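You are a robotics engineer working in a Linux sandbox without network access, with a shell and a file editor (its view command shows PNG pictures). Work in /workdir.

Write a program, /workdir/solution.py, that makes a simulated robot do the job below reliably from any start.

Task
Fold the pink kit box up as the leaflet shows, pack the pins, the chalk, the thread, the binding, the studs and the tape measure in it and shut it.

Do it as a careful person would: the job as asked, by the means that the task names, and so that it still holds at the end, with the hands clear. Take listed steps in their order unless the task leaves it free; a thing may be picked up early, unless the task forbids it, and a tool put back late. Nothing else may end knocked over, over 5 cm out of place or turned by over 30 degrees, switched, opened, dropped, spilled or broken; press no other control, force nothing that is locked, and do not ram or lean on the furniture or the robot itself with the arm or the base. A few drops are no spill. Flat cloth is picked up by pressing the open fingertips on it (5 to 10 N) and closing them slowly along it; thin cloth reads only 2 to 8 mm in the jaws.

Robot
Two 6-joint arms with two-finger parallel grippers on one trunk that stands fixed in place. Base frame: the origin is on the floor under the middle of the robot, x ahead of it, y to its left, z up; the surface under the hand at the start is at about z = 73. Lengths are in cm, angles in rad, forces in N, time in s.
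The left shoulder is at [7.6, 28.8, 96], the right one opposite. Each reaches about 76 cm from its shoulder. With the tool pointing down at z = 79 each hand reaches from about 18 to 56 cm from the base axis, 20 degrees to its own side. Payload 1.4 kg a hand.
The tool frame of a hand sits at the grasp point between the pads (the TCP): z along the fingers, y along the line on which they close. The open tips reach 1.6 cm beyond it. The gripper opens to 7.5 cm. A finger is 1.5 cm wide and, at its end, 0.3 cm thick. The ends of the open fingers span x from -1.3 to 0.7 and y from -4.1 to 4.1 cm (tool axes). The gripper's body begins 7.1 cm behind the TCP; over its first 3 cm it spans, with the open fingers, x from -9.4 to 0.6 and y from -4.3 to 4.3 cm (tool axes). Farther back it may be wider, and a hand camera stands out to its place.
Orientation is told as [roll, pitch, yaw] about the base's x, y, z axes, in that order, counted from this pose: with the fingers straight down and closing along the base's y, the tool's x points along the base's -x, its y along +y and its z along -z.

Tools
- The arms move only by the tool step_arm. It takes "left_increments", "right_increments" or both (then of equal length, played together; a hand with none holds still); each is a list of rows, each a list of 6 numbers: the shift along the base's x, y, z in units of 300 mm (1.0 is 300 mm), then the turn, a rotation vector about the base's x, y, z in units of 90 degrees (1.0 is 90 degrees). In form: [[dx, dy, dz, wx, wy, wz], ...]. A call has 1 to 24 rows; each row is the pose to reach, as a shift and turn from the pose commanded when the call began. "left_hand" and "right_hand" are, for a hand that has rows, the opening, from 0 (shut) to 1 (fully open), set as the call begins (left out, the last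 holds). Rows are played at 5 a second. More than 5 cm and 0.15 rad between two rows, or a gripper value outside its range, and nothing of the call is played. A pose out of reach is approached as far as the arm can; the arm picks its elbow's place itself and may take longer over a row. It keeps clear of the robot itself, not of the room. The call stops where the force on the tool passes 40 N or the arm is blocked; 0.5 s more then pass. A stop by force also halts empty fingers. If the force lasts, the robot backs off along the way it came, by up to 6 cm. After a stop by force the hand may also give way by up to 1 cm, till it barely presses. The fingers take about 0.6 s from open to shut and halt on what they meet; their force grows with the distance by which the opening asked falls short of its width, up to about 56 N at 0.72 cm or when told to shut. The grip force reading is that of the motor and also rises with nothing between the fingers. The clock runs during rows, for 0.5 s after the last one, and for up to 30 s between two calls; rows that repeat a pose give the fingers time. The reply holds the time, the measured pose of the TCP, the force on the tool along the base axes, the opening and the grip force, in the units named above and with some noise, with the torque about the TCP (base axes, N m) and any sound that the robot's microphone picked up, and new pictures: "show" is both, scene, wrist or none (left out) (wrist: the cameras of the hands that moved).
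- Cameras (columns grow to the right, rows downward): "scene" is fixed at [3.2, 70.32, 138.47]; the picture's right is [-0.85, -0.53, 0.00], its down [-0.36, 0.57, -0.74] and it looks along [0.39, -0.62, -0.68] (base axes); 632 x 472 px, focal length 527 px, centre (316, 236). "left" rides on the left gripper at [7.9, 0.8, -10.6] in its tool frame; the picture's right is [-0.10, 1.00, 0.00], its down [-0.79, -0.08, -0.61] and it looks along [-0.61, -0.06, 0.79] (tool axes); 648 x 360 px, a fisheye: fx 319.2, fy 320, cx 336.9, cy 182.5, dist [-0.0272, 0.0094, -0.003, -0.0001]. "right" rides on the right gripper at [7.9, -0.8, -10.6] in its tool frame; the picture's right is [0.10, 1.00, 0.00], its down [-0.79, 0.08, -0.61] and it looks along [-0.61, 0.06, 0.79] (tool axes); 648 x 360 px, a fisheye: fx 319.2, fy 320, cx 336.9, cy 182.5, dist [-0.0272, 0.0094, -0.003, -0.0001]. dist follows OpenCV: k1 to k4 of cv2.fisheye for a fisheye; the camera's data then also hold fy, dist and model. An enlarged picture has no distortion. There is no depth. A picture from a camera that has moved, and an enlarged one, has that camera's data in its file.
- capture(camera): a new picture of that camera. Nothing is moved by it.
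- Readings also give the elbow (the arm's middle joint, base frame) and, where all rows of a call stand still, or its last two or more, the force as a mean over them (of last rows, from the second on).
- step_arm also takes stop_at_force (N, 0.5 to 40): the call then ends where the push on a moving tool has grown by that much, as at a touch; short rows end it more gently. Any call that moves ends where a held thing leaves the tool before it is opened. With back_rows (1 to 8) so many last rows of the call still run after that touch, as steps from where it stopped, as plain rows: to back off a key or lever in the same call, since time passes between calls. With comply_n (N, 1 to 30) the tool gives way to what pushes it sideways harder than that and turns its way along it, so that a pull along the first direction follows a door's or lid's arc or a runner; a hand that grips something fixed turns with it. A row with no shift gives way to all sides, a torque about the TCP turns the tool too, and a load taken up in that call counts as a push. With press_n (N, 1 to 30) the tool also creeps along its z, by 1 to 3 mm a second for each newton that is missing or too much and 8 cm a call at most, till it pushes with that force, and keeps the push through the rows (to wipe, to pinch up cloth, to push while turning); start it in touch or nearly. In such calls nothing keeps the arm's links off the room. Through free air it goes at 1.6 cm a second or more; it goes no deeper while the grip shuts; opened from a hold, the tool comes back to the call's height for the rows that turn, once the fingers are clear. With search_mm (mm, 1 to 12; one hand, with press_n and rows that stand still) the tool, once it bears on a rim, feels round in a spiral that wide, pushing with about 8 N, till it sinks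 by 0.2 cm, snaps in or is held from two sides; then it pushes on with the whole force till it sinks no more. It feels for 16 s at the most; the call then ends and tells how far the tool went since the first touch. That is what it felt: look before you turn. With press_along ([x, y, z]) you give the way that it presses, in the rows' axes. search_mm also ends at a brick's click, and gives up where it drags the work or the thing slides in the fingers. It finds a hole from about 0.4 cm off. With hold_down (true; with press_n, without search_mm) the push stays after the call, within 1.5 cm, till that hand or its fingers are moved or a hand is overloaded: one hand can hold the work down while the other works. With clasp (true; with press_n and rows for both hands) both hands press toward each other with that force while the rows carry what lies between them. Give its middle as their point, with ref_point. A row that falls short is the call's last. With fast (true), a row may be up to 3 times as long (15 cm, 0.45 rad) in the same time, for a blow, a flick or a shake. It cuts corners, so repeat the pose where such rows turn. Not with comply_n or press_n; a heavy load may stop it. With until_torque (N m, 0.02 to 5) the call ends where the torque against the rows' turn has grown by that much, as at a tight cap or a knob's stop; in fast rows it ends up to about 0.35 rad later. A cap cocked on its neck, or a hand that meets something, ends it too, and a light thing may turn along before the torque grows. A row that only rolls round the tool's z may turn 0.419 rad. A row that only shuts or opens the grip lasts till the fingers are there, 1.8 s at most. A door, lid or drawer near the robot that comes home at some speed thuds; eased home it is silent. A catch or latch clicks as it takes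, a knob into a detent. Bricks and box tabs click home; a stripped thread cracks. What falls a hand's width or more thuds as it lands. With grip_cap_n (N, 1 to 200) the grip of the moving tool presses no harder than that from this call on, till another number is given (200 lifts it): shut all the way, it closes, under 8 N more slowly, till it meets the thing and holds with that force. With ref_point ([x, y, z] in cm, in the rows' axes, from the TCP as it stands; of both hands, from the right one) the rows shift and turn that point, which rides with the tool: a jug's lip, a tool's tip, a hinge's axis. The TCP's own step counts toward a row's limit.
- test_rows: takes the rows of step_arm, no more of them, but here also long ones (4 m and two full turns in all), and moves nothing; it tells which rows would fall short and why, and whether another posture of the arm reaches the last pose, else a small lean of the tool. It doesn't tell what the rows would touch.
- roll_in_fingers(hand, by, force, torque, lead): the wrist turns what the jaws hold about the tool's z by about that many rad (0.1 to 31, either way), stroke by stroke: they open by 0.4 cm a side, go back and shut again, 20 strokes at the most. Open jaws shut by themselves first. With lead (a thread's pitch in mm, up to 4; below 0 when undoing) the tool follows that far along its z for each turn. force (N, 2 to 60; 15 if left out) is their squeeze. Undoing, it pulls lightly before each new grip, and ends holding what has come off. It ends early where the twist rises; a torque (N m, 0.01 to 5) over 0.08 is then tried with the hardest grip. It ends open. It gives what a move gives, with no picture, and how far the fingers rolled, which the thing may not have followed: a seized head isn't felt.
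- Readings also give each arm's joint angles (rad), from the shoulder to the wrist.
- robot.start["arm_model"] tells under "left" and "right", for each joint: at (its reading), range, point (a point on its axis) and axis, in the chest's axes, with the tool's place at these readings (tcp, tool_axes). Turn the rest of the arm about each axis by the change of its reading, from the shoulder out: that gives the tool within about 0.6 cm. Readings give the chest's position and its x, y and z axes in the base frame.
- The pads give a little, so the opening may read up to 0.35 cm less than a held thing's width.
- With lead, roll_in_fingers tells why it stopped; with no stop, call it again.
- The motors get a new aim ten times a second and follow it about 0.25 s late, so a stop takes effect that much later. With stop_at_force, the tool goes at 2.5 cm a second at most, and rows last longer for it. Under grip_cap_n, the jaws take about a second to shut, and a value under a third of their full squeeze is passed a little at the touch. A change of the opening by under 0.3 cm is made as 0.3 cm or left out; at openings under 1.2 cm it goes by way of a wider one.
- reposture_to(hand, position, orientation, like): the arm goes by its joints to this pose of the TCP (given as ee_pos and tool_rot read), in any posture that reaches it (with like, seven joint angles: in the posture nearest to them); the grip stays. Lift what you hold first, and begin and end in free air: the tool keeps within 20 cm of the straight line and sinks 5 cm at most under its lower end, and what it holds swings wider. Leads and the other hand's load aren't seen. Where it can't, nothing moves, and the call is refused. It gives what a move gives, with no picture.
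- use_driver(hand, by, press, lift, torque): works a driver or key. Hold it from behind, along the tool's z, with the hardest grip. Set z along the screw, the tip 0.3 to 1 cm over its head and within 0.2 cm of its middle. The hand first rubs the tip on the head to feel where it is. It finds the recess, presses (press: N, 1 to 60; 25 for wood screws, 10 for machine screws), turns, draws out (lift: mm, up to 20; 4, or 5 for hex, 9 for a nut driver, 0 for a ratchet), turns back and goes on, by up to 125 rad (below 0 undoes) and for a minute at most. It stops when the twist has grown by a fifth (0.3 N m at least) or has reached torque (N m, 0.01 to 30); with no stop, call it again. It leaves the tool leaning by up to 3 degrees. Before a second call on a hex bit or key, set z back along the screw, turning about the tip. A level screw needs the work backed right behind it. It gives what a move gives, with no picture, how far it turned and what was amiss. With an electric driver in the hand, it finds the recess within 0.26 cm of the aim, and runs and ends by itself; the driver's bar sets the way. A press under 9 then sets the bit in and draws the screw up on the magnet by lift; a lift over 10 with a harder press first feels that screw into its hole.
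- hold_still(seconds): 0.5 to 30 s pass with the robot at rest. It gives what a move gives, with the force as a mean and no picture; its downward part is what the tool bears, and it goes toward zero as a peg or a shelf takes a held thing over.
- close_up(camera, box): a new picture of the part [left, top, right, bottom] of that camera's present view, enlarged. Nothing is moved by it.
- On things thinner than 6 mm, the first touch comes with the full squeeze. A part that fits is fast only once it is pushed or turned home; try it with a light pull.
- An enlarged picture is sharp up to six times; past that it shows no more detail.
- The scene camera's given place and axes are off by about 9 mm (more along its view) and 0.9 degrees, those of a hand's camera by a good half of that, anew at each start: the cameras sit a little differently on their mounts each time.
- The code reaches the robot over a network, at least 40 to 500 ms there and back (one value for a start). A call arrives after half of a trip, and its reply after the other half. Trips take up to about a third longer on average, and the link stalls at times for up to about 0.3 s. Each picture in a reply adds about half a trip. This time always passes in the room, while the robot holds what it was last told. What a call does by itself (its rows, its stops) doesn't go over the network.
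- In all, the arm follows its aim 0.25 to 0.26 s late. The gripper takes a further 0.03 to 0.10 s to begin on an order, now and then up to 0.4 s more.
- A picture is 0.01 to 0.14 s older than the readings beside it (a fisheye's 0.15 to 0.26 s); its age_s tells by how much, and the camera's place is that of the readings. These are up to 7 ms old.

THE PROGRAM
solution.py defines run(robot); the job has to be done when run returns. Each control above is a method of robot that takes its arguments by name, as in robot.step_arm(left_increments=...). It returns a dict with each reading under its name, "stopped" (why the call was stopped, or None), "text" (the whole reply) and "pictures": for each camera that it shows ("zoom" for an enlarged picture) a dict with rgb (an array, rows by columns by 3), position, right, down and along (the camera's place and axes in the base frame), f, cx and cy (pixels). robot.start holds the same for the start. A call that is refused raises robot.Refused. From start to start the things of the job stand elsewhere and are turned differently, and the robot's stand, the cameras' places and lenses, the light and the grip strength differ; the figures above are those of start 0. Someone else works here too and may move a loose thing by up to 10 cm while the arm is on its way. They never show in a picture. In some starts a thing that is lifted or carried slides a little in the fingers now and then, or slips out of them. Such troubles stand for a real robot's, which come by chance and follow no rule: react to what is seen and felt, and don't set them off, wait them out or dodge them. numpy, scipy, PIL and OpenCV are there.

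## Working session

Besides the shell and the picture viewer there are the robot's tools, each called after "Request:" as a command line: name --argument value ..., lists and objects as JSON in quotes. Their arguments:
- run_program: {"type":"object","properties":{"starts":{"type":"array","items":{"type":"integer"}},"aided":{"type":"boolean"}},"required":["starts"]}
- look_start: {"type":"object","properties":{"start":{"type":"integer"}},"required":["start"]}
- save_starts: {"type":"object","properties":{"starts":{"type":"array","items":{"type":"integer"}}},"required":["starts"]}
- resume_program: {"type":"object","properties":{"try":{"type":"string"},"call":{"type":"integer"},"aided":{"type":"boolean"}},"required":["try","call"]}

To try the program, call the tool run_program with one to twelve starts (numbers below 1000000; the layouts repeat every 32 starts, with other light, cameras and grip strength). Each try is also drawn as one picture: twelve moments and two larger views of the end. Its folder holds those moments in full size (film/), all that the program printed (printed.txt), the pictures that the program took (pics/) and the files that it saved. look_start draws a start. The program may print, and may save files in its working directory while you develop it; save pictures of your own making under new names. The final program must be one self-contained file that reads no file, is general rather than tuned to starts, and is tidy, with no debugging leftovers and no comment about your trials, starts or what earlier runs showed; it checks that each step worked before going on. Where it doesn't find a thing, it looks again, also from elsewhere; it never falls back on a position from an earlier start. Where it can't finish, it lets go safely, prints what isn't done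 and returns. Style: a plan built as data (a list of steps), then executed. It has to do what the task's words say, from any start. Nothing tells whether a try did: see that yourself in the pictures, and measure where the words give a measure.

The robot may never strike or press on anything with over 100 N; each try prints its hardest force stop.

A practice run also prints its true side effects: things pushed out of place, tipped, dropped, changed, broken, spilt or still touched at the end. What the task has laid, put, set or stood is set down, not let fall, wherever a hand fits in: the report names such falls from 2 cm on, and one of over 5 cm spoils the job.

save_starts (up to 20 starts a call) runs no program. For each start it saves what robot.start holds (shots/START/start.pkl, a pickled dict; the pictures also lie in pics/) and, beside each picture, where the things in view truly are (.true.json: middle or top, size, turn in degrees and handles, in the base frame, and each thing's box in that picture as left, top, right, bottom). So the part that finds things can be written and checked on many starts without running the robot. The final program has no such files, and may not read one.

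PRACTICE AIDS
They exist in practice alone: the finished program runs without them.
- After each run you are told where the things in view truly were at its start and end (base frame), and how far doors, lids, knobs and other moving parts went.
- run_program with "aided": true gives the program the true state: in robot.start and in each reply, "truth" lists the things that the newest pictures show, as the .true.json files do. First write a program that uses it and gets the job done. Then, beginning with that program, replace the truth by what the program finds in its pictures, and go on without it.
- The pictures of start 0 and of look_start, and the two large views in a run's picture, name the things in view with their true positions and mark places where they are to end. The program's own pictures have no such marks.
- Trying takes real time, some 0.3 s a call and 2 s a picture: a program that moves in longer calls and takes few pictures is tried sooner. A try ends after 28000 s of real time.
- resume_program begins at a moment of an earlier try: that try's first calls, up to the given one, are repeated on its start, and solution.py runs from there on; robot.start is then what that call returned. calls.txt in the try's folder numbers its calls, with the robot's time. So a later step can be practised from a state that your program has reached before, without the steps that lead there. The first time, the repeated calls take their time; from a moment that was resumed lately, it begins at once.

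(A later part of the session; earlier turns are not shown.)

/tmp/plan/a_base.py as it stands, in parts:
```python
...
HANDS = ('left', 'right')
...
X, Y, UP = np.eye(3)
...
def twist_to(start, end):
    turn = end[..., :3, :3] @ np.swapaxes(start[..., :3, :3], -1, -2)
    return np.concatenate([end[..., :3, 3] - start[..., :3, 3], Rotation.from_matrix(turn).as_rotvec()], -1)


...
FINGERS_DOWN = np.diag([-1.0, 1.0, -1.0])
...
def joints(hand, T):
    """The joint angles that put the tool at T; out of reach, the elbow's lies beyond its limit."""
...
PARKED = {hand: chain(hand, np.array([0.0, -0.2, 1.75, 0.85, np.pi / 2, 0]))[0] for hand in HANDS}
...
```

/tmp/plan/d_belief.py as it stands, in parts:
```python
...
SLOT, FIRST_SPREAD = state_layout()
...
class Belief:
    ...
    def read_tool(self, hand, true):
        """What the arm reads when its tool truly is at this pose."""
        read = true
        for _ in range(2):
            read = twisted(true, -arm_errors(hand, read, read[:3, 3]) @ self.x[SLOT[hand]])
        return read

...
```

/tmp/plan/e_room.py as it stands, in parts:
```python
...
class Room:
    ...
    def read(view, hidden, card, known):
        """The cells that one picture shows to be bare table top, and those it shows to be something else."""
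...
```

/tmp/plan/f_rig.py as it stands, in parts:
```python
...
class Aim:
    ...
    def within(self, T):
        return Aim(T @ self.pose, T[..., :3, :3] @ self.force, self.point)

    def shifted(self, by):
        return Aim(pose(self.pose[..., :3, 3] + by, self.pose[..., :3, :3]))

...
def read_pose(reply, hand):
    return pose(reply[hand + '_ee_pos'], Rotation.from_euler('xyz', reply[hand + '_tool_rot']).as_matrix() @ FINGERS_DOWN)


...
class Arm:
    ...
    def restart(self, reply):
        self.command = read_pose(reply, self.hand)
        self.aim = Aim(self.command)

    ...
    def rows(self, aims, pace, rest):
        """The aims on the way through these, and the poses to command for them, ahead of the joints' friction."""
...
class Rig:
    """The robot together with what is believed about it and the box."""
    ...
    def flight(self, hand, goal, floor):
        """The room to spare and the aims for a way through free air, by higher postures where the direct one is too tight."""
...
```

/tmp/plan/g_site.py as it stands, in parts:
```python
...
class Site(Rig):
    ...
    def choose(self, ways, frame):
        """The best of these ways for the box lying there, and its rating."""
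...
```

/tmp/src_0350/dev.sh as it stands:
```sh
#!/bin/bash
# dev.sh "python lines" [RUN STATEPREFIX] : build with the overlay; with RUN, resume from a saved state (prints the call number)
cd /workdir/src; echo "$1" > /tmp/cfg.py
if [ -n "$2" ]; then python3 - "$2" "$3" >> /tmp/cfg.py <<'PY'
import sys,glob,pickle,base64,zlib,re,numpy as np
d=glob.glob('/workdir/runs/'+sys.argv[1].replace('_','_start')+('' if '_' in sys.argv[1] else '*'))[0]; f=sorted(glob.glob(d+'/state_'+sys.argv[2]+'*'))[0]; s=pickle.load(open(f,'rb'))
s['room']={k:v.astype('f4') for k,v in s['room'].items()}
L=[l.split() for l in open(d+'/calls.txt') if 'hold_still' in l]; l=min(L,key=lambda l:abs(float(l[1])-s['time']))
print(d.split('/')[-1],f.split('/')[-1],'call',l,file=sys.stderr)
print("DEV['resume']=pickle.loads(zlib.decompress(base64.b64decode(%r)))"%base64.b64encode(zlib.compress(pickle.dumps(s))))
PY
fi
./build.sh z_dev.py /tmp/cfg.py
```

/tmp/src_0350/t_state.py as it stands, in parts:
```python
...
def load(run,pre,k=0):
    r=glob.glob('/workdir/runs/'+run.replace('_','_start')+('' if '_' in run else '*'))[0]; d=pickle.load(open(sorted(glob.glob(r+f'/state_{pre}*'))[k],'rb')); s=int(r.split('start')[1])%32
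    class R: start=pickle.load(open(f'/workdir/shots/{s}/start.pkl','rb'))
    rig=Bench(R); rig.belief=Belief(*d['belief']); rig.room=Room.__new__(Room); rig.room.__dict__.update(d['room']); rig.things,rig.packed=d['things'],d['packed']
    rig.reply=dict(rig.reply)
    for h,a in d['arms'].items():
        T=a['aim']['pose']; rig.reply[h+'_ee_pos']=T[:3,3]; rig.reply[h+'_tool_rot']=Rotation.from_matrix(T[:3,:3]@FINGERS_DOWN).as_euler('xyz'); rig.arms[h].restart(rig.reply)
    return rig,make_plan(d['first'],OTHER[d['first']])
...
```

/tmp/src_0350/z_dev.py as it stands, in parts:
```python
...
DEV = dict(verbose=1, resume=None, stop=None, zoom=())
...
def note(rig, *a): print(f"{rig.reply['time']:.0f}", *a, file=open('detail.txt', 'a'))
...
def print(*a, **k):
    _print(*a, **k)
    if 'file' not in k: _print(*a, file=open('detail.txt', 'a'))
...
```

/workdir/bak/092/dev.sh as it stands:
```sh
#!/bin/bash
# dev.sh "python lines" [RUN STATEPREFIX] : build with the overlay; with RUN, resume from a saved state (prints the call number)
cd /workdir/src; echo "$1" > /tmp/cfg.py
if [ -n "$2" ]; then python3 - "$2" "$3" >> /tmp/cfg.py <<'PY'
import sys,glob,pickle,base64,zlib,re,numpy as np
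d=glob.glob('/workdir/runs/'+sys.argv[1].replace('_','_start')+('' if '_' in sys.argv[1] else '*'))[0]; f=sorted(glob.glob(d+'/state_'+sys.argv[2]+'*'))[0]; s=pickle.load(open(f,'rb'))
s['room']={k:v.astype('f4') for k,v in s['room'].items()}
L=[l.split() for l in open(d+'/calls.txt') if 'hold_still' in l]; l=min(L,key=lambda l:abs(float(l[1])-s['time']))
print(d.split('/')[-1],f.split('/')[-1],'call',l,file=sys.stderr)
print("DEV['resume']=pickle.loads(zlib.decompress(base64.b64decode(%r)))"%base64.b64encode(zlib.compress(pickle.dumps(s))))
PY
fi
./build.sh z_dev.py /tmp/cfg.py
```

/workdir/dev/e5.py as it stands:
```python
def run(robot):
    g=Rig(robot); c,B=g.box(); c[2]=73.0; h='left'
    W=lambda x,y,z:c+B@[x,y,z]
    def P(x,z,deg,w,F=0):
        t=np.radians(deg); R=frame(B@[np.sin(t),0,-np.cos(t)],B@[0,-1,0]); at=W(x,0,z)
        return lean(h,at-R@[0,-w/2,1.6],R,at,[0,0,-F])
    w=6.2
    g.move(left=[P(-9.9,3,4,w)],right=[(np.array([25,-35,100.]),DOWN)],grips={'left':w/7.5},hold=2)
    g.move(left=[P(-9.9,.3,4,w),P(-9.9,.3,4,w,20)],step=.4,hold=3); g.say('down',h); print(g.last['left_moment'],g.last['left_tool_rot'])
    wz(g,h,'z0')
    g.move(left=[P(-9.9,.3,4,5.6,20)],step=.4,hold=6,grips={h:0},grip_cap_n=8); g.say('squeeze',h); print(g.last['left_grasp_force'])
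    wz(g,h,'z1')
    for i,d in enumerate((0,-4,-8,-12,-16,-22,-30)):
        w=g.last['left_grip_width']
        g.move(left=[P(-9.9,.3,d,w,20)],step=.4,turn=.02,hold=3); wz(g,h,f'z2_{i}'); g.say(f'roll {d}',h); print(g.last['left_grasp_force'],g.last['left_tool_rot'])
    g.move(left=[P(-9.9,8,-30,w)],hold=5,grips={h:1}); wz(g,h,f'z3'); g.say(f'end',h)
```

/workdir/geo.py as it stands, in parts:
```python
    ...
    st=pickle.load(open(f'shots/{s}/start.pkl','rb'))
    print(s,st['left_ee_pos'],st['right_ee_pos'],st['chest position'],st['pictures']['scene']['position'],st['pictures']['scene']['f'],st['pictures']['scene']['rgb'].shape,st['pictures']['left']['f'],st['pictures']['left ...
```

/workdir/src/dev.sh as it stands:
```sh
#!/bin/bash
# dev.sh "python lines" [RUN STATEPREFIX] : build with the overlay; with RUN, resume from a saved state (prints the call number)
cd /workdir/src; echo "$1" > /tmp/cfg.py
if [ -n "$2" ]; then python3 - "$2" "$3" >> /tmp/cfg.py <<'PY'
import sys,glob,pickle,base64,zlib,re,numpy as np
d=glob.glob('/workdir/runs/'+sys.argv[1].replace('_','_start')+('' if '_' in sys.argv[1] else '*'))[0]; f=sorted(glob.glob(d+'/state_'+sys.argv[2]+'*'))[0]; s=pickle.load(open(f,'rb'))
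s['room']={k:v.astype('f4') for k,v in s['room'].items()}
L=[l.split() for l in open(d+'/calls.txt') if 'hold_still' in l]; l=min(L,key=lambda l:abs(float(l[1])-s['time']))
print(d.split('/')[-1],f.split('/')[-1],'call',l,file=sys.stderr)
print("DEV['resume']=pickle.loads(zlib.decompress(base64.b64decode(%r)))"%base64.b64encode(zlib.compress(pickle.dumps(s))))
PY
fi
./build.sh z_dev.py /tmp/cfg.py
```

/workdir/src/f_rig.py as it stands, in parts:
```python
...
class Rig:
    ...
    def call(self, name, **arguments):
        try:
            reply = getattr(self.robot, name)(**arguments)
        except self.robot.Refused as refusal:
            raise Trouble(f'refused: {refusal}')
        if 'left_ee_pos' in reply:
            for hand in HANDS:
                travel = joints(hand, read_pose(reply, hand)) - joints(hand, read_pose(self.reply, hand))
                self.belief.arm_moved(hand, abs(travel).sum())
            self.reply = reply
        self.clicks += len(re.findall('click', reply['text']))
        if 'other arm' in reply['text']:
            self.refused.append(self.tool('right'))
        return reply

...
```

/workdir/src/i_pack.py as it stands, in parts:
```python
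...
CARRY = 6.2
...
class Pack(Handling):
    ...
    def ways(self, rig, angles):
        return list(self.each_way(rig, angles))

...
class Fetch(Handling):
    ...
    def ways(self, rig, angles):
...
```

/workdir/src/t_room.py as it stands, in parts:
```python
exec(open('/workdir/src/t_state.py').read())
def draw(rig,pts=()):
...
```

```bash
cd /workdir && cat > /tmp/h6.py <<'E'
exec(open('/workdir/src/t_state.py').read())
rig,plan=load('104_109','30'); st=plan[30]; r,way=rig.choose(st.ways(rig,rig.belief.angles),rig.frame); hold=way.choice; print(hold,rig.belief.spot, np.degrees(rig.belief.x[SLOT['right']][:6]))
pick=st.pick(rig,hold).shifted(CARRY*UP); put=way.right[0].within(rig.frame)
T=rig.belief.read_tool('right',pick.pose); rig.reply['right_ee_pos']=T[:3,3]; rig.reply['right_tool_rot']=Rotation.from_matrix(T[:3,:3]@FINGERS_DOWN).as_euler('xyz'); rig.arms['right'].restart(rig.reply)
T=PARKED['left']; rig.reply['left_ee_pos']=T[:3,3]; rig.reply['left_tool_rot']=Rotation.from_matrix(T[:3,:3]@FINGERS_DOWN).as_euler('xyz')
sp,path=rig.flight('right',put.pose,3); print(sp,len(path))
aims=[replace(a,pose=rig.belief.read_tool('right',a.pose)) for a in path]; A,C=rig.arms['right'].rows(aims,3.6,2)
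for k,(a,c) in enumerate(zip(A,C)): print(k,c[:3,3],joints('right',a.pose),joints('right',c))
E
python3 /tmp/h6.py; grep -h "^r" runs/104_start109/free.txt | tail -32 | head -18
```

```text
Hold(hand='right', pitch=0, turn=90, cant=0) [36.1   3.89  0.6 ] [ 0.49 -0.52  0.7  -4.54 -1.61 -2.11]
1.7314356601157428 40
0 [ 52.98 -16.67  84.6 ] [0.2  1.   0.89 1.32 1.6  1.81] [0.2  0.99 0.89 1.33 1.6  1.81]
1 [ 52.89 -16.7   86.62] [0.2  0.99 0.83 1.4  1.6  1.81] [0.2  0.98 0.83 1.4  1.6  1.81]
2 [ 52.24 -15.61  86.11] [0.22 0.99 0.82 1.4  1.6  1.74] [0.22 1.   0.81 1.41 1.6  1.74]
3 [ 51.73 -14.64  86.13] [0.24 1.   0.81 1.41 1.6  1.67] [0.24 1.01 0.8  1.41 1.59 1.67]
4 [ 51.2  -13.72  86.16] [0.26 1.01 0.79 1.41 1.6  1.61] [0.26 1.01 0.79 1.42 1.59 1.6 ]
5 [ 50.65 -12.83  86.18] [0.28 1.01 0.78 1.42 1.59 1.54] [0.28 1.02 0.78 1.42 1.59 1.53]
6 [ 50.09 -11.98  86.21] [0.3  1.02 0.77 1.43 1.59 1.47] [0.3  1.03 0.76 1.43 1.59 1.46]
7 [ 49.52 -11.16  86.23] [0.32 1.03 0.75 1.43 1.59 1.4 ] [0.33 1.03 0.75 1.44 1.59 1.39]
8 [ 48.95 -10.38  86.26] [0.34 1.03 0.74 1.44 1.59 1.33] [0.35 1.04 0.74 1.44 1.59 1.32]
9 [48.37 -9.63 86.28] [0.36 1.04 0.73 1.44 1.59 1.26] [0.37 1.05 0.72 1.45 1.59 1.25]
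10 [47.8  -8.91 86.3 ] [0.39 1.05 0.72 1.45 1.59 1.19] [0.39 1.05 0.71 1.45 1.59 1.18]
11 [47.22 -8.23 86.32] [0.41 1.05 0.7  1.46 1.59 1.12] [0.41 1.06 0.7  1.46 1.59 1.12]
12 [46.66 -7.58 86.34] [0.43 1.06 0.69 1.46 1.59 1.05] [0.43 1.07 0.68 1.47 1.59 1.05]
13 [46.09 -6.95 86.36] [0.45 1.07 0.68 1.47 1.59 0.98] [0.45 1.07 0.67 1.47 1.59 0.98]
14 [45.54 -6.35 86.38] [0.47 1.08 0.66 1.47 1.59 0.91] [0.47 1.08 0.66 1.48 1.59 0.91]
15 [44.99 -5.77 86.4 ] [0.49 1.08 0.65 1.48 1.59 0.84] [0.49 1.09 0.64 1.48 1.59 0.84]
16 [44.46 -5.21 86.42] [0.51 1.09 0.64 1.49 1.59 0.77] [0.51 1.1  0.63 1.49 1.59 0.77]
17 [43.94 -4.66 86.43] [0.53 1.1  0.62 1.49 1.59 0.7 ] [0.53 1.1  0.62 1.5  1.59 0.7 ]
18 [43.43 -4.13 86.45] [0.55 1.1  0.61 1.5  1.59 0.64] [0.55 1.11 0.6  1.5  1.59 0.63]
19 [42.93 -3.62 86.46] [0.57 1.11 0.6  1.5  1.59 0.57] [0.58 1.12 0.59 1.51 1.59 0.56]
20 [42.45 -3.11 86.47] [0.59 1.12 0.58 1.51 1.59 0.5 ] [0.6  1.12 0.58 1.52 1.59 0.49]
21 [41.98 -2.61 86.48] [0.61 1.12 0.57 1.52 1.59 0.43] [0.62 1.13 0.56 1.52 1.59 0.42]
22 [41.53 -2.12 86.48] [0.64 1.13 0.56 1.52 1.59 0.36] [0.64 1.14 0.55 1.53 1.59 0.35]
23 [41.15 -1.57 86.47] [0.66 1.14 0.54 1.53 1.59 0.29] [0.66 1.14 0.54 1.53 1.59 0.28]
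24 [40.84 -0.98 86.43] [0.68 1.15 0.53 1.54 1.59 0.22] [0.68 1.15 0.52 1.53 1.59 0.22]
25 [40.54 -0.38 86.4 ] [0.7  1.15 0.51 1.54 1.59 0.15] [0.7  1.16 0.51 1.53 1.58 0.15]
26 [40.24  0.24 86.36] [0.72 1.16 0.5  1.55 1.59 0.08] [0.72 1.17 0.49 1.53 1.58 0.08]
27 [39.96  0.87 86.32] [0.74 1.17 0.48 1.56 1.59 0.01] [0.74 1.17 0.48 1.53 1.58 0.01]
28 [39.67  1.51 86.28] [ 0.76  1.18  0.47  1.56  1.59 -0.06] [ 0.76  1.18  0.46  1.53  1.58 -0.06]
29 [39.39  2.18 86.24] [ 0.78  1.18  0.45  1.57  1.59 -0.13] [ 0.78  1.19  0.45  1.53  1.58 -0.13]
30 [39.11  2.86 86.19] [ 0.8   1.19  0.44  1.58  1.59 -0.19] [ 0.8   1.2   0.43  1.53  1.58 -0.2 ]
31 [38.83  3.57 86.15] [ 0.82  1.2   0.42  1.59  1.59 -0.26] [ 0.83  1.21  0.42  1.53  1.58 -0.27]
32 [38.55  4.3  86.11] [ 0.84  1.21  0.41  1.59  1.59 -0.33] [ 0.85  1.21  0.4   1.53  1.58 -0.34]
33 [38.26  5.06 86.07] [ 0.87  1.22  0.39  1.6   1.59 -0.4 ] [ 0.87  1.22  0.38  1.53  1.58 -0.41]
34 [37.96  5.84 86.04] [ 0.89  1.23  0.37  1.61  1.59 -0.47] [ 0.89  1.23  0.37  1.53  1.58 -0.48]
35 [37.51  6.48 86.03] [ 0.91  1.24  0.35  1.62  1.59 -0.54] [ 0.91  1.23  0.36  1.53  1.58 -0.55]
36 [37.04  7.12 86.03] [ 0.93  1.25  0.33  1.63  1.59 -0.61] [ 0.93  1.23  0.36  1.53  1.58 -0.61]
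37 [36.1   5.9  85.28] [ 0.93  1.21  0.45  1.54  1.59 -0.61] [ 0.93  1.21  0.46  1.53  1.58 -0.61]
38 [36.02  5.82 83.96] [ 0.93  1.19  0.54  1.47  1.59 -0.61] [ 0.93  1.19  0.55  1.47  1.58 -0.61]
39 [35.97  5.78 82.62] [ 0.93  1.18  0.62  1.4   1.59 -0.61] [ 0.93  1.18  0.63  1.4   1.58 -0.61]
40 [35.97  5.78 82.62] [ 0.93  1.18  0.62  1.4   1.59 -0.61] [ 0.93  1.18  0.63  1.4   1.58 -0.61]
41 [35.97  5.78 82.62] [ 0.93  1.18  0.62  1.4   1.59 -0.61] [ 0.93  1.18  0.63  1.4   1.58 -0.61]
r 1877 -0.23 -0.33 -1.14 0.55 1.58 -1.72 1.72 -0.35 0.64 0.31 0.62 1.65 0.95 1.59 -0.7
r 1879 -0.3 -0.44 -1.09 0.71 1.34 -1.72 1.72 -0.59 0.67 0.31 0.69 1.71 0.82 1.59 -0.7
r 1890 -1.04 -0.46 -0.79 0.29 1.72 -1.72 1.72 -0.6 0.38 1.03 0.98 1.02 1.21 1.58 -0.51
r 1893 -0.92 -0.67 -1.15 -0.01 1.72 -1.72 1.72 -0.64 0.18 1.02 1.03 1.09 1.1 1.58 -0.51
r 1911 -0.16 -0.61 -0.58 0.18 0.86 -0.86 0.86 -1.13 0.24 -0.07 1.21 0.55 1.45 1.6 1.55
r 1914 0.05 -0.34 -0.83 0.29 0.0 0.0 0.0 -1.38 0.2 -0.07 1.33 0.47 1.41 1.6 1.55
r 1926 0.09 0.62 -0.35 0.41 -0.38 0.1 -0.15 -0.52 0.37 -0.02 -0.15 1.71 0.92 1.6 0.03
r 1964 0.04 0.38 0.65 0.4 -0.72 0.96 -1.01 -0.13 0.13 1.0 0.17 1.91 0.77 2.11 -1.66
r 1978 0.03 0.16 0.58 0.23 -0.21 0.87 -0.61 -0.34 -0.21 0.68 0.06 1.88 0.84 1.12 1.88
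r 1986 0.39 0.42 0.49 0.25 -0.67 1.72 -0.97 0.52 0.11 -0.02 -0.15 1.71 0.92 1.6 0.03
r 1999 0.31 0.28 0.75 -0.07 -0.31 1.72 -1.02 0.05 -0.0 -0.07 1.13 0.71 1.3 1.6 1.54
r 2002 0.07 -0.0 0.5 -0.15 0.47 0.86 -0.4 -0.2 -0.04 -0.07 1.12 0.89 1.14 1.6 1.55
r 2019 0.18 -0.27 -0.1 0.31 -0.39 1.72 -1.26 0.48 0.34 0.83 0.88 1.21 1.12 1.59 -0.7
r 2022 0.16 -0.16 0.19 0.65 -0.63 1.72 -1.72 1.03 0.82 0.84 0.94 1.27 1.01 1.59 -0.7
r 2042 0.45 0.37 0.13 0.2 -0.26 1.3 -0.86 0.22 0.48 0.2 1.01 0.95 1.25 1.6 1.81
r 2044 0.27 -0.02 0.15 0.04 0.06 0.97 -0.35 -0.36 0.3 0.19 1.05 1.02 1.14 1.6 1.81
r 2066 0.06 0.16 -0.04 0.34 0.02 0.94 -0.27 0.5 0.55 -0.02 -0.15 1.7 0.92 1.6 0.03
r 2103 0.05 -0.32 -0.02 0.52 -0.49 1.72 -1.13 0.56 0.22 1.01 0.17 1.91 0.77 2.11 -1.66
```

```bash
cd /workdir && cat > /tmp/h7.py <<'E'
import glob,re,numpy as np,sys
np.set_printoptions(precision=1,suppress=True,linewidth=200)
for d in sorted(glob.glob('/workdir/runs/'+sys.argv[1]+'*')):
    F=[l.split() for l in open(d+'/free.txt')]
    st=[(int(l.split()[0]),('F' if 'force' in l else 'H' if 'held' in l else 'S' if 'short' in l else 'B')+('l' if 'left hand' in l else 'r')) for l in open(d+'/detail.txt') if ' STOP ' in l]
    b=[(0,'')]+st+[(9999,'')]; o=d.split('/')[-1]
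    for (t0,k),(t1,_) in zip(b,b[1:]):
        seg=''
        for h in 'lr':
            A=np.array([[float(x) for x in f[2:11]] for f in F if f[0]==h and t0<int(f[1])<=t1])
            if len(A)>4: seg+=f' {h}{len(A)}:miss{np.sqrt((A[:,:3]**2).sum(1).mean()):.2f},trim{np.sqrt((A[:,3:]**2).mean()):.2f}'
        o+=f' |{t0}{k}{seg}'
    print(o)
E
python3 /tmp/h7.py 104
```

```text
104_start105 |0 l89:miss0.15,trim0.15 r52:miss0.20,trim0.20 |1773Hr
104_start106 |0 l43:miss0.12,trim0.18 r15:miss0.32,trim0.21 |746Hl l33:miss0.17,trim0.42 r5:miss0.98,trim1.21 |1392Sr l31:miss0.19,trim0.66 r48:miss0.97,trim0.97
104_start107 |0 l99:miss0.13,trim0.16 r47:miss0.20,trim0.19 |1819Hr
104_start108 |0 l23:miss0.23,trim0.23 r6:miss0.24,trim0.09 |338Fl l6:miss0.41,trim0.86 |420Fl l32:miss0.36,trim0.91 r17:miss0.31,trim0.20 |1012Sr l12:miss0.40,trim0.86 r12:miss0.42,trim0.53 |1260Sr l36:miss0.36,trim0.95 r36:miss0.25,trim0.46
104_start109 |0 l16:miss0.16,trim0.19 r6:miss0.19,trim0.25 |307Sl l19:miss0.40,trim1.33 |644Fr l18:miss0.26,trim0.33 r13:miss0.87,trim0.57 |1006Hl |1012Hl |1015Br l34:miss0.18,trim0.16 r31:miss1.33,trim1.19 |1915Fr r10:miss0.61,trim0.74 |2059Sr l12:miss0.21,trim0.13 r15:miss0.32,trim0.58 |2368Hr
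104_start110 |0 l7:miss0.18,trim0.14 r6:miss0.17,trim0.14
104_start111 |0 l41:miss0.13,trim0.13 r15:miss0.18,trim0.16 |686Hl |694Hl l8:miss0.15,trim0.16 r5:miss0.68,trim0.84 |895Sr |896Sl l49:miss0.13,trim0.28 r41:miss0.49,trim0.77
104_start112 |0 l39:miss0.20,trim0.20 r15:miss0.23,trim0.17 |640Hl |648Hl |651Br l42:miss0.21,trim0.21 r37:miss0.96,trim1.06
104_start113 |0 l39:miss0.21,trim0.18 r15:miss0.25,trim0.22 |666Hl |668Hl |676Hl l37:miss0.34,trim0.46 r38:miss0.82,trim1.05
104_start114 |0 l105:miss0.17,trim0.16 r76:miss0.19,trim0.16 |2077Hr
104_start115 |0 l45:miss0.13,trim0.12 r15:miss0.20,trim0.15 |792Hl |795Hl l32:miss0.11,trim0.14 r5:miss1.03,trim1.12 |1387Hl l10:miss0.15,trim0.10 r10:miss0.24,trim0.25 |1638Hr r7:miss0.15,trim0.14 |1743Hr l17:miss0.18,trim0.14 r29:miss0.19,trim0.20
104_start116 |0 l27:miss0.10,trim0.12 r6:miss0.14,trim0.18 |392Fl l100:miss0.20,trim0.58 r40:miss0.23,trim0.29
```

```bash
cd /workdir && cp /tmp/h7.py src/t_sync.py && cat >> src/z_dev.py <<'E'
_call3 = Rig.call
def dev_call3(self, name, **kw):
    r = _call3(self, name, **kw)
    if DEV.get('calls') and name != 'capture':
        rows = {k[0]: len(v) for k, v in kw.items() if 'increments' in k}
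        note(self, '  call', name[:4], rows, *[f"| {h[0]} z{self.reply[h + '_ee_pos'][2]:.1f} F{np.round(self.reply[h + '_wrist_force']).astype(int)} cmd-{twist_to(read_pose(self.reply, h), self.arms[h].command) * [1, 1, 1, 57, 57, 57] if h[0] not in rows else ''}" for h in HANDS])
    return r
Rig.call = dev_call3
E
src/dev.sh "DEV.update(stop=10,calls=1)" 104_112 08; grep -E "^(6[3-9][0-9]) " runs/104_start112/detail.txt | cut -c1-200
```

```text
2603 ../solution.py
640 STOP stopped in row 4 (left hand): the held thing left the tool; the commanded pose is now the measured one []
648 STOP stopped in row 11 (left hand): the held thing left the tool; the commanded pose is now the measured one []
651 STOP stopped in row 11 (right hand): the arm was blocked; the commanded pose is now the measured one []
664 ['heard: click, click']
672 see lrs 0.94 (37,26,168) e[0.2 0.3 0.8] fw=90/90 wt=80/82 iw=100/97 lfe=87/90
675 == 9 turning in the left back ear (1, 148) 1.8
681 see r 1.00 (37,26,168) e[0.3 0.3 0.9]
694 see l 0.92 (37,26,168) e[0.3 0.2 0.8]104_start112 state_08_0606.0.pkl call ['237', '606.0', 's', 'hold_still']
```

Request:
resume_program --try "104_start112" --call 237 --aided true

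```text
start 112: the program ran to its end; ended at 730 s after 54 calls; force stops 0; side effects: none; picture: runs/105_start112/film.png
truly, at the start (base frame, cm): pink kit box middle [36.9, 13.4, 73.1], turned -98.0 degrees; pins middle [34.8, -22.7, 74.8], turned 33.0 degrees; pink kit box inside top [37.1, 13.4, 73.3], turned -98.0 degrees; chalk middle [47.5, -25.9, 74.7], turned 23.0 degrees; thread middle [43.5, -38.4, 74.8], turned 37.0 degrees; binding middle [51.9, -33.7, 74.8], turned 26.0 degrees; studs middle [43.1, -18.0, 74.8], turned 29.0 degrees; tape measure middle [39.3, -30.5, 74.8], turned 29.0 degrees; small work board middle [43.3, -28.2, 73.4], turned 29.0 degrees; pink kit box right front ear middle [24.5, 1.9, 73.1], turned to -0.0 degrees (shut 90.0, open 0.0); pink kit box right side middle [35.1, 0.5, 73.1], turned to 0.0 degrees (shut 90.0, open 0.0); pink kit box front wall middle [26.4, 14.9, 73.1], turned to -0.0 degrees (shut 90.0, open 0.0); pink kit box wall top middle [23.7, 15.2, 73.1], turned to -0.0 degrees (shut 90.0, open 0.0); pink kit box inner wall middle [21.1, 15.6, 73.1], turned to -0.0 degrees (shut 90.0, open 0.0); pink kit box right back ear middle [45.5, -1.0, 73.1], turned to 0.0 degrees (shut 90.0, open 0.0); pink kit box back wall middle [47.4, 11.9, 73.1], turned to -0.0 degrees (shut 90.0, open 0.0)
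truly, at the end (base frame, cm): pink kit box middle [37.3, 25.7, 73.2], turned 167.0 degrees; pins middle [34.8, -22.7, 74.8], turned 33.0 degrees; pink kit box inside top [37.2, 25.5, 73.3], turned 167.0 degrees; chalk middle [47.5, -25.9, 74.7], turned 23.0 degrees; thread middle [43.5, -38.4, 74.8], turned 37.0 degrees; binding middle [51.9, -33.7, 74.8], turned 26.0 degrees; studs middle [43.1, -18.0, 74.8], turned 29.0 degrees; tape measure middle [39.3, -30.5, 74.8], turned 29.0 degrees; pink kit box left back ear middle [43.3, 16.1, 75.6], turned to 85.5 degrees (shut 90.0, open 0.0); pink kit box lid flap middle [30.7, -3.9, 73.2], turned to 0.1 degrees (shut 90.0, open 0.0); pink kit box lid middle [32.8, 5.5, 73.1], turned to 0.0 degrees (shut 90.0, open 0.0); pink kit box left side middle [47.7, 23.3, 75.6], turned to 88.8 degrees (shut 90.0, open 0.0); pink kit box back wall middle [35.0, 15.3, 73.2], turned to -0.1 degrees (shut 90.0, open 0.0); pink kit box right lid wing middle [21.0, 7.8, 73.2], turned to 0.2 degrees (shut 90.0, open 0.0); pink kit box left lid wing middle [44.5, 2.6, 73.2], turned to 0.1 degrees (shut 90.0, open 0.0); pink kit box left front ear middle [46.6, 31.6, 75.6], turned to 89.8 degrees (shut 90.0, open 0.0)
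truly, parts that move: pink kit box right front ear turns from 90 (shut) to 0 (open) degrees: -0 at the start, -19.2 to 153.9 on the way, 89.6 at the end; pink kit box right side turns from 90 (shut) to 0 (open) degrees: 0 at the start, 0 to 144.4 on the way, 89 at the end; pink kit box front wall turns from 90 (shut) to 0 (open) degrees: -0 at the start, -0.5 to 90.6 on the way, 89.4 at the end; pink kit box wall top turns from 90 (shut) to 0 (open) degrees: -0 at the start, -1.7 to 84.7 on the way, 84.7 at the end; pink kit box inner wall turns from 90 (shut) to 0 (open) degrees: -0 at the start, -0 to 128.1 on the way, 94.5 at the end; pink kit box right back ear turns from 90 (shut) to 0 (open) degrees: 0 at the start, -19.5 to 0.3 on the way, -7.9 at the end; pink kit box back wall turns from 90 (shut) to 0 (open) degrees: -0 at the start, -1.2 to 0.1 on the way, -0.1 at the end; pink kit box left side turns from 90 (shut) to 0 (open) degrees: 0 at the start, 0 to 143.3 on the way, 88.8 at the end
stopped
cpu 5
```

```bash
cd /workdir && cut -c1-200 runs/105*/detail.txt | head -48
```

```text
608   call hold {} | l z87.1 F[ 0 -1 -1] cmd-[-0.   0.1  0.2  0.2 -0.5 -0.3] | r z82.3 F[ 0 -1 -1] cmd-[ 0.3  0.2  0.4  0.2 -0.2  0.1]
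608 == 8 locking the inner wall ([5.0, -8.2], 1, 0) 2.0
610   call step {'l': 11} | l z107.7 F[ 0  0 -1] cmd- | r z82.4 F[-1  0 -1] cmd-[ 0.3  0.1  0.3  0.1 -0.2  0.1]
612   call step {'r': 3} | l z107.7 F[ 0  1 -1] cmd-[-0.3  0.1  0.5  0.1 -0.4  0.4] | r z82.5 F[-1 -1 -1] cmd-
612 see r 0.88 (37,26,167) e[0.2 0.3 0.4]
614   call step {'r': 5} | l z107.7 F[ 1  1 -2] cmd-[-0.3  0.1  0.5  0.1 -0.4  0.4] | r z75.9 F[0 1 0] cmd-
619   call step {'r': 23} | l z107.8 F[1 1 0] cmd-[-0.3  0.1  0.4  0.1 -0.3  0.4] | r z73.8 F[ 1 -1 11] cmd-
622   call step {'l': 12} | l z88.0 F[ 0 -1  0] cmd- | r z73.8 F[ 1  0 12] cmd-[ -2.3  -5.2  -6.5 -12.6   3.7  -0.5]
622 see l 0.95 (37,26,167) e[0.2 0.3 0.5] iw=23/19
622   call test {'l': 5} | l z88.0 F[ 0 -1  0] cmd- | r z73.8 F[ 1  0 12] cmd-[ -2.3  -5.2  -6.5 -12.6   3.7  -0.5]
624   call step {'l': 4} | l z82.0 F[0 0 1] cmd- | r z73.8 F[ 0  0 11] cmd-[ -2.3  -5.2  -6.5 -12.6   3.7  -0.5]
628   call step {'l': 19} | l z79.7 F[0 0 7] cmd- | r z73.8 F[ 0  0 11] cmd-[ -2.3  -5.2  -6.5 -12.8   3.7  -0.5]
630   call step {'l': 6} | l z78.4 F[1 0 6] cmd- | r z73.8 F[ 0 -1 10] cmd-[ -2.3  -5.2  -6.5 -12.8   3.7  -0.5]
632   call step {'l': 4} | l z77.6 F[-2  0  7] cmd- | r z73.8 F[ 0  0 10] cmd-[ -2.3  -5.2  -6.5 -12.8   3.7  -0.5]
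634   call step {'l': 5} | l z77.5 F[-1 -2 13] cmd- | r z73.8 F[ 0  0 10] cmd-[ -2.3  -5.2  -6.5 -12.8   3.7  -0.5]
636   call step {'l': 3} | l z77.5 F[-2 -1 11] cmd- | r z73.8 F[-1 -1 11] cmd-[ -2.3  -5.2  -6.5 -12.8   3.7  -0.5]
638   call step {'l': 6} | l z77.3 F[-1 -1  9] cmd- | r z73.8 F[ 0  0 11] cmd-[ -2.3  -5.2  -6.5 -12.8   3.7  -0.5]
639   call step {'l': 3} | l z76.9 F[ 1 -1  7] cmd- | r z73.8 F[-1 -1 11] cmd-[ -2.3  -5.2  -6.5 -12.8   3.7  -0.6]
641   call step {'l': 6} | l z77.2 F[-4  0  1] cmd- | r z73.8 F[ 0  1 10] cmd-[ -2.3  -5.2  -6.5 -12.8   3.7  -0.6]
645 STOP stopped in row 17 (left hand): the held thing left the tool; the commanded pose is now the measured one []
645   call step {'l': 23} | l z76.9 F[2 0 3] cmd- | r z74.3 F[ 2  1 -1] cmd-[ -2.4  -5.8  -7.1 -14.6   3.6  -0.7]
648 STOP stopped in row 11 (right hand): the arm was blocked; the commanded pose is now the measured one []
648   call step {'r': 11} | l z77.0 F[0 0 0] cmd-[-0.   0.  -0.   0.   0.1 -0. ] | r z74.4 F[1 1 0] cmd-
654   call step {'l': 24} | l z76.5 F[ 0  0 26] cmd- | r z74.2 F[0 0 0] cmd-[0.  0.2 0.2 0.8 0.2 0.2]
655   call step {'l': 4} | l z76.4 F[-1  0 27] cmd- | r z74.2 F[ 0  0 -1] cmd-[0.  0.2 0.2 0.8 0.2 0.2]
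659   call step {'l': 11} | l z76.4 F[-1  0 27] cmd- | r z74.2 F[0 0 1] cmd-[-0.   0.3  0.2  0.8  0.2  0.2]
662 ['heard: click, click']
662   call step {'l': 11} | l z76.2 F[ 1 -1 28] cmd- | r z74.2 F[0 0 0] cmd-[-0.   0.3  0.2  0.8  0.2  0.2]
663   call step {'l': 5} | l z77.0 F[ 1  0 -1] cmd- | r z74.2 F[0 1 0] cmd-[0.  0.3 0.2 0.8 0.2 0.2]
664   call step {'l': 3} | l z77.2 F[ 0  0 -1] cmd- | r z74.2 F[ 0  0 -1] cmd-[0.  0.3 0.2 0.8 0.2 0.2]
667   call step {'l': 10} | l z84.6 F[2 0 0] cmd- | r z74.2 F[0 1 0] cmd-[0.  0.3 0.2 0.8 0.2 0.2]
669   call step {'r': 7} | l z84.6 F[ 1  1 -1] cmd-[-0.  -0.   0.2 -0.3 -0.2 -0.1] | r z81.5 F[-2 -2 -1] cmd-
669 see lrs 0.93 (37,26,168) e[0.2 0.3 0.3] fw=90/89 wt=80/85 iw=100/94 ls=90/89
671   call hold {} | l z84.5 F[3 0 0] cmd-[-0.  -0.   0.2 -0.3 -0.2 -0.1] | r z81.5 F[ 0 -1 -1] cmd-[ 0.4  0.9  1.   2.3 -0.3  0.2]
671 == 9 turning in the left back ear (1, 148) 1.6
674   call step {'l': 10} | l z107.6 F[0 0 0] cmd- | r z81.6 F[-1  0 -1] cmd-[ 0.4  0.9  1.   2.3 -0.3  0.2]
678   call step {'r': 15} | l z107.6 F[1 1 0] cmd-[-0.3 -0.2  0.4 -0.1 -0.4  0.2] | r z81.6 F[0 2 0] cmd-
678 see r 1.00 (37,26,168) e[0.3 0.3 0.4]
680   call step {'r': 5} | l z107.6 F[0 0 0] cmd-[-0.3 -0.2  0.4 -0.1 -0.4  0.2] | r z75.7 F[1 1 1] cmd-
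684   call step {'r': 16} | l z107.7 F[0 1 0] cmd-[-0.3 -0.2  0.4 -0.1 -0.2  0.2] | r z74.1 F[-1 -2 13] cmd-
689   call step {'l': 24} | l z84.5 F[-5  1  0] cmd- | r z74.1 F[ 0 -1 12] cmd-[-2.6 -2.5 -2.3 -5.9  3.9  0.3]
691   call step {'l': 4} | l z82.1 F[-2  2  0] cmd- | r z74.1 F[ 0 -2 12] cmd-[-2.6 -2.5 -2.3 -5.9  3.9  0.3]
691 see l 0.94 (37,26,168) e[0.3 0.2 0.5]
691   call test {'l': 6} | l z82.1 F[-2  2  0] cmd- | r z74.1 F[ 0 -2 12] cmd-[-2.6 -2.5 -2.3 -5.9  3.9  0.3]
692   call step {'l': 3} | l z80.1 F[-2  0  0] cmd- | r z74.1 F[ 0 -2 12] cmd-[-2.6 -2.5 -2.3 -5.9  3.9  0.3]
694   call step {'l': 4} | l z77.3 F[0 0 1] cmd- | r z74.1 F[-1 -2 12] cmd-[-2.6 -2.5 -2.3 -5.9  3.9  0.3]
697   call step {'l': 6} | l z77.1 F[-1  2  0] cmd- | r z74.1 F[-1 -2 12] cmd-[-2.6 -2.5 -2.3 -5.9  3.9  0.3]
702   call step {'l': 24} | l z77.3 F[-5  1  1] cmd- | r z74.1 F[-1 -1 11] cmd-[-2.6 -2.6 -2.3 -6.   3.8  0.5]
```

```bash
cd /workdir && for r in 114 115; do awk '/== (19|20) /{p=1} p' runs/104_start$r/detail.txt | grep -v " see " | cut -c1-150 | head -26; echo; done
```

```text
1385 == 20 packing the pins Hold(hand='right', pitch=0, turn=0, cant=7) 2.0
1395  thing pins True [0.05] [ 0.5 -0.7 -0.2]  
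1414  thing pins True [0.13, 0.16] [ 0.5 -0.1 -0.7]  [ -6.2  -3.  450.5]
1417 == 22 packing the chalk Hold(hand='right', pitch=-12, turn=0, cant=0) 1.7
1420  thing chalk True [0.05, 0.34] [ 0.4 -1.  -0.5]  
While packing the chalk: the jaws did not close on the chalk
1503 == 22 packing the chalk Hold(hand='right', pitch=-12, turn=0, cant=0) 2.0
1510  thing chalk True [0.08] [ 0.6 -0.7  1.1]  
1513  thing chalk True [0.13, 0.64] [ 0.4 -0.7  0.2]  
While packing the chalk: the jaws did not close on the chalk
1593 == 22 packing the chalk Hold(hand='right', pitch=-12, turn=0, cant=0) 2.0
1600  thing chalk True [0.04, 0.79] [ 0.3 -0.7  1.4]  
While packing the chalk: the jaws did not close on the chalk
1681 == 22 packing the chalk Hold(hand='right', pitch=-12, turn=0, cant=0) 2.0
1688  thing chalk True [0.08, 0.57] [ 0.3 -0.6  0.2]  
1707  thing chalk True [0.2, 0.71, 2.11] [ 0.5 -0.4  0.9]  [  5.8   3.5 450.1]
1709 == 24 packing the thread Hold(hand='right', pitch=0, turn=0, cant=0) 2.0
1714  thing thread True [0.04] [ 0.6 -0.6 -0.1]  
1734  thing thread True [0.08, 0.13] [ 0.5 -0.3 -0.4]  [  6.   -2.9 449.8]
1736 == 26 packing the binding Hold(hand='right', pitch=0, turn=0, cant=0) 2.0
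1741  thing binding True [0.03] [ 0.5 -0.8 -0.5]  
1760  thing binding True [0.04] [ 0.4 -0.3  0.6]  [ -6.3   3.9 450. ]
1762 == 28 packing the studs Hold(hand='right', pitch=0, turn=90, cant=-7) 2.0
1772  thing studs True [0.03] [ 0.5 -0.6  0. ]  
While packing the studs: the studs lay elsewhere
1840 == 28 packing the studs Hold(hand='right', pitch=0, turn=90, cant=-10) 2.0

1500 == 20 packing the pins Hold(hand='right', pitch=0, turn=180, cant=0) 2.0
1508  thing pins True [0.05] [-0.4  0.3  0.2]  
1528  thing pins True [0.15, 0.22] [-0.4  0.4  2.3]  [-6.1 -2.9 91.5]
1531 == 22 packing the chalk Hold(hand='left', pitch=0, turn=180, cant=10) 2.0
1542  thing chalk True [0.05] [-0.4  0.1 -0.9]  
While packing the chalk: the chalk lay elsewhere
1624 == 22 packing the chalk Hold(hand='right', pitch=-24, turn=180, cant=0) 2.0
1628  thing chalk True [0.05] [-0.5  0.4  1.1]  
1638 STOP stopped in row 5 (right hand): the held thing left the tool; the commanded pose is now the measured one []
1650  thing chalk True [0.05, 0.11, 0.18] [-0.4  0.5  0.6]  
While packing the chalk: the chalk slipped out
1728 == 22 packing the chalk Hold(hand='right', pitch=-24, turn=180, cant=0) 2.0
1733  thing chalk True [0.04] [-0.4  0.4  1.1]  
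1743 STOP stopped in row 5 (right hand): the held thing left the tool; the commanded pose is now the measured one []
1754  thing chalk True [0.05, 0.11, 0.16] [-0.4  0.5 -0.1]  
While packing the chalk: the chalk slipped out
1837 == 22 packing the chalk Hold(hand='left', pitch=0, turn=180, cant=10) 2.0
1845  thing chalk True [0.05] [-0.3  0.2 -0.1]  
1872  thing chalk True [0.05] [-0.4  0.6  0.5]  [ 5.8  3.8 90.5]
1875 == 24 packing the thread Hold(hand='right', pitch=-12, turn=180, cant=0) 2.0
1884  thing thread True [0.04] [-0.3  0.5  0.3]  
1904  thing thread True [0.25, 0.7] [-0.3  0.5  2.1]  [ 6.1 -2.9 91.2]
1908 == 26 packing the binding Hold(hand='right', pitch=-24, turn=180, cant=0) 2.0
1910  thing binding True [0.03] [-0.3  0.5 -0.4]  
1913  thing binding True [0.02, 0.11] [-0.2  0.4 -0.4]  
1934  thing binding False [0.62, 0.84] [-0.6  0.2 -0.2]  [-6.2  3.7 90. ]
```

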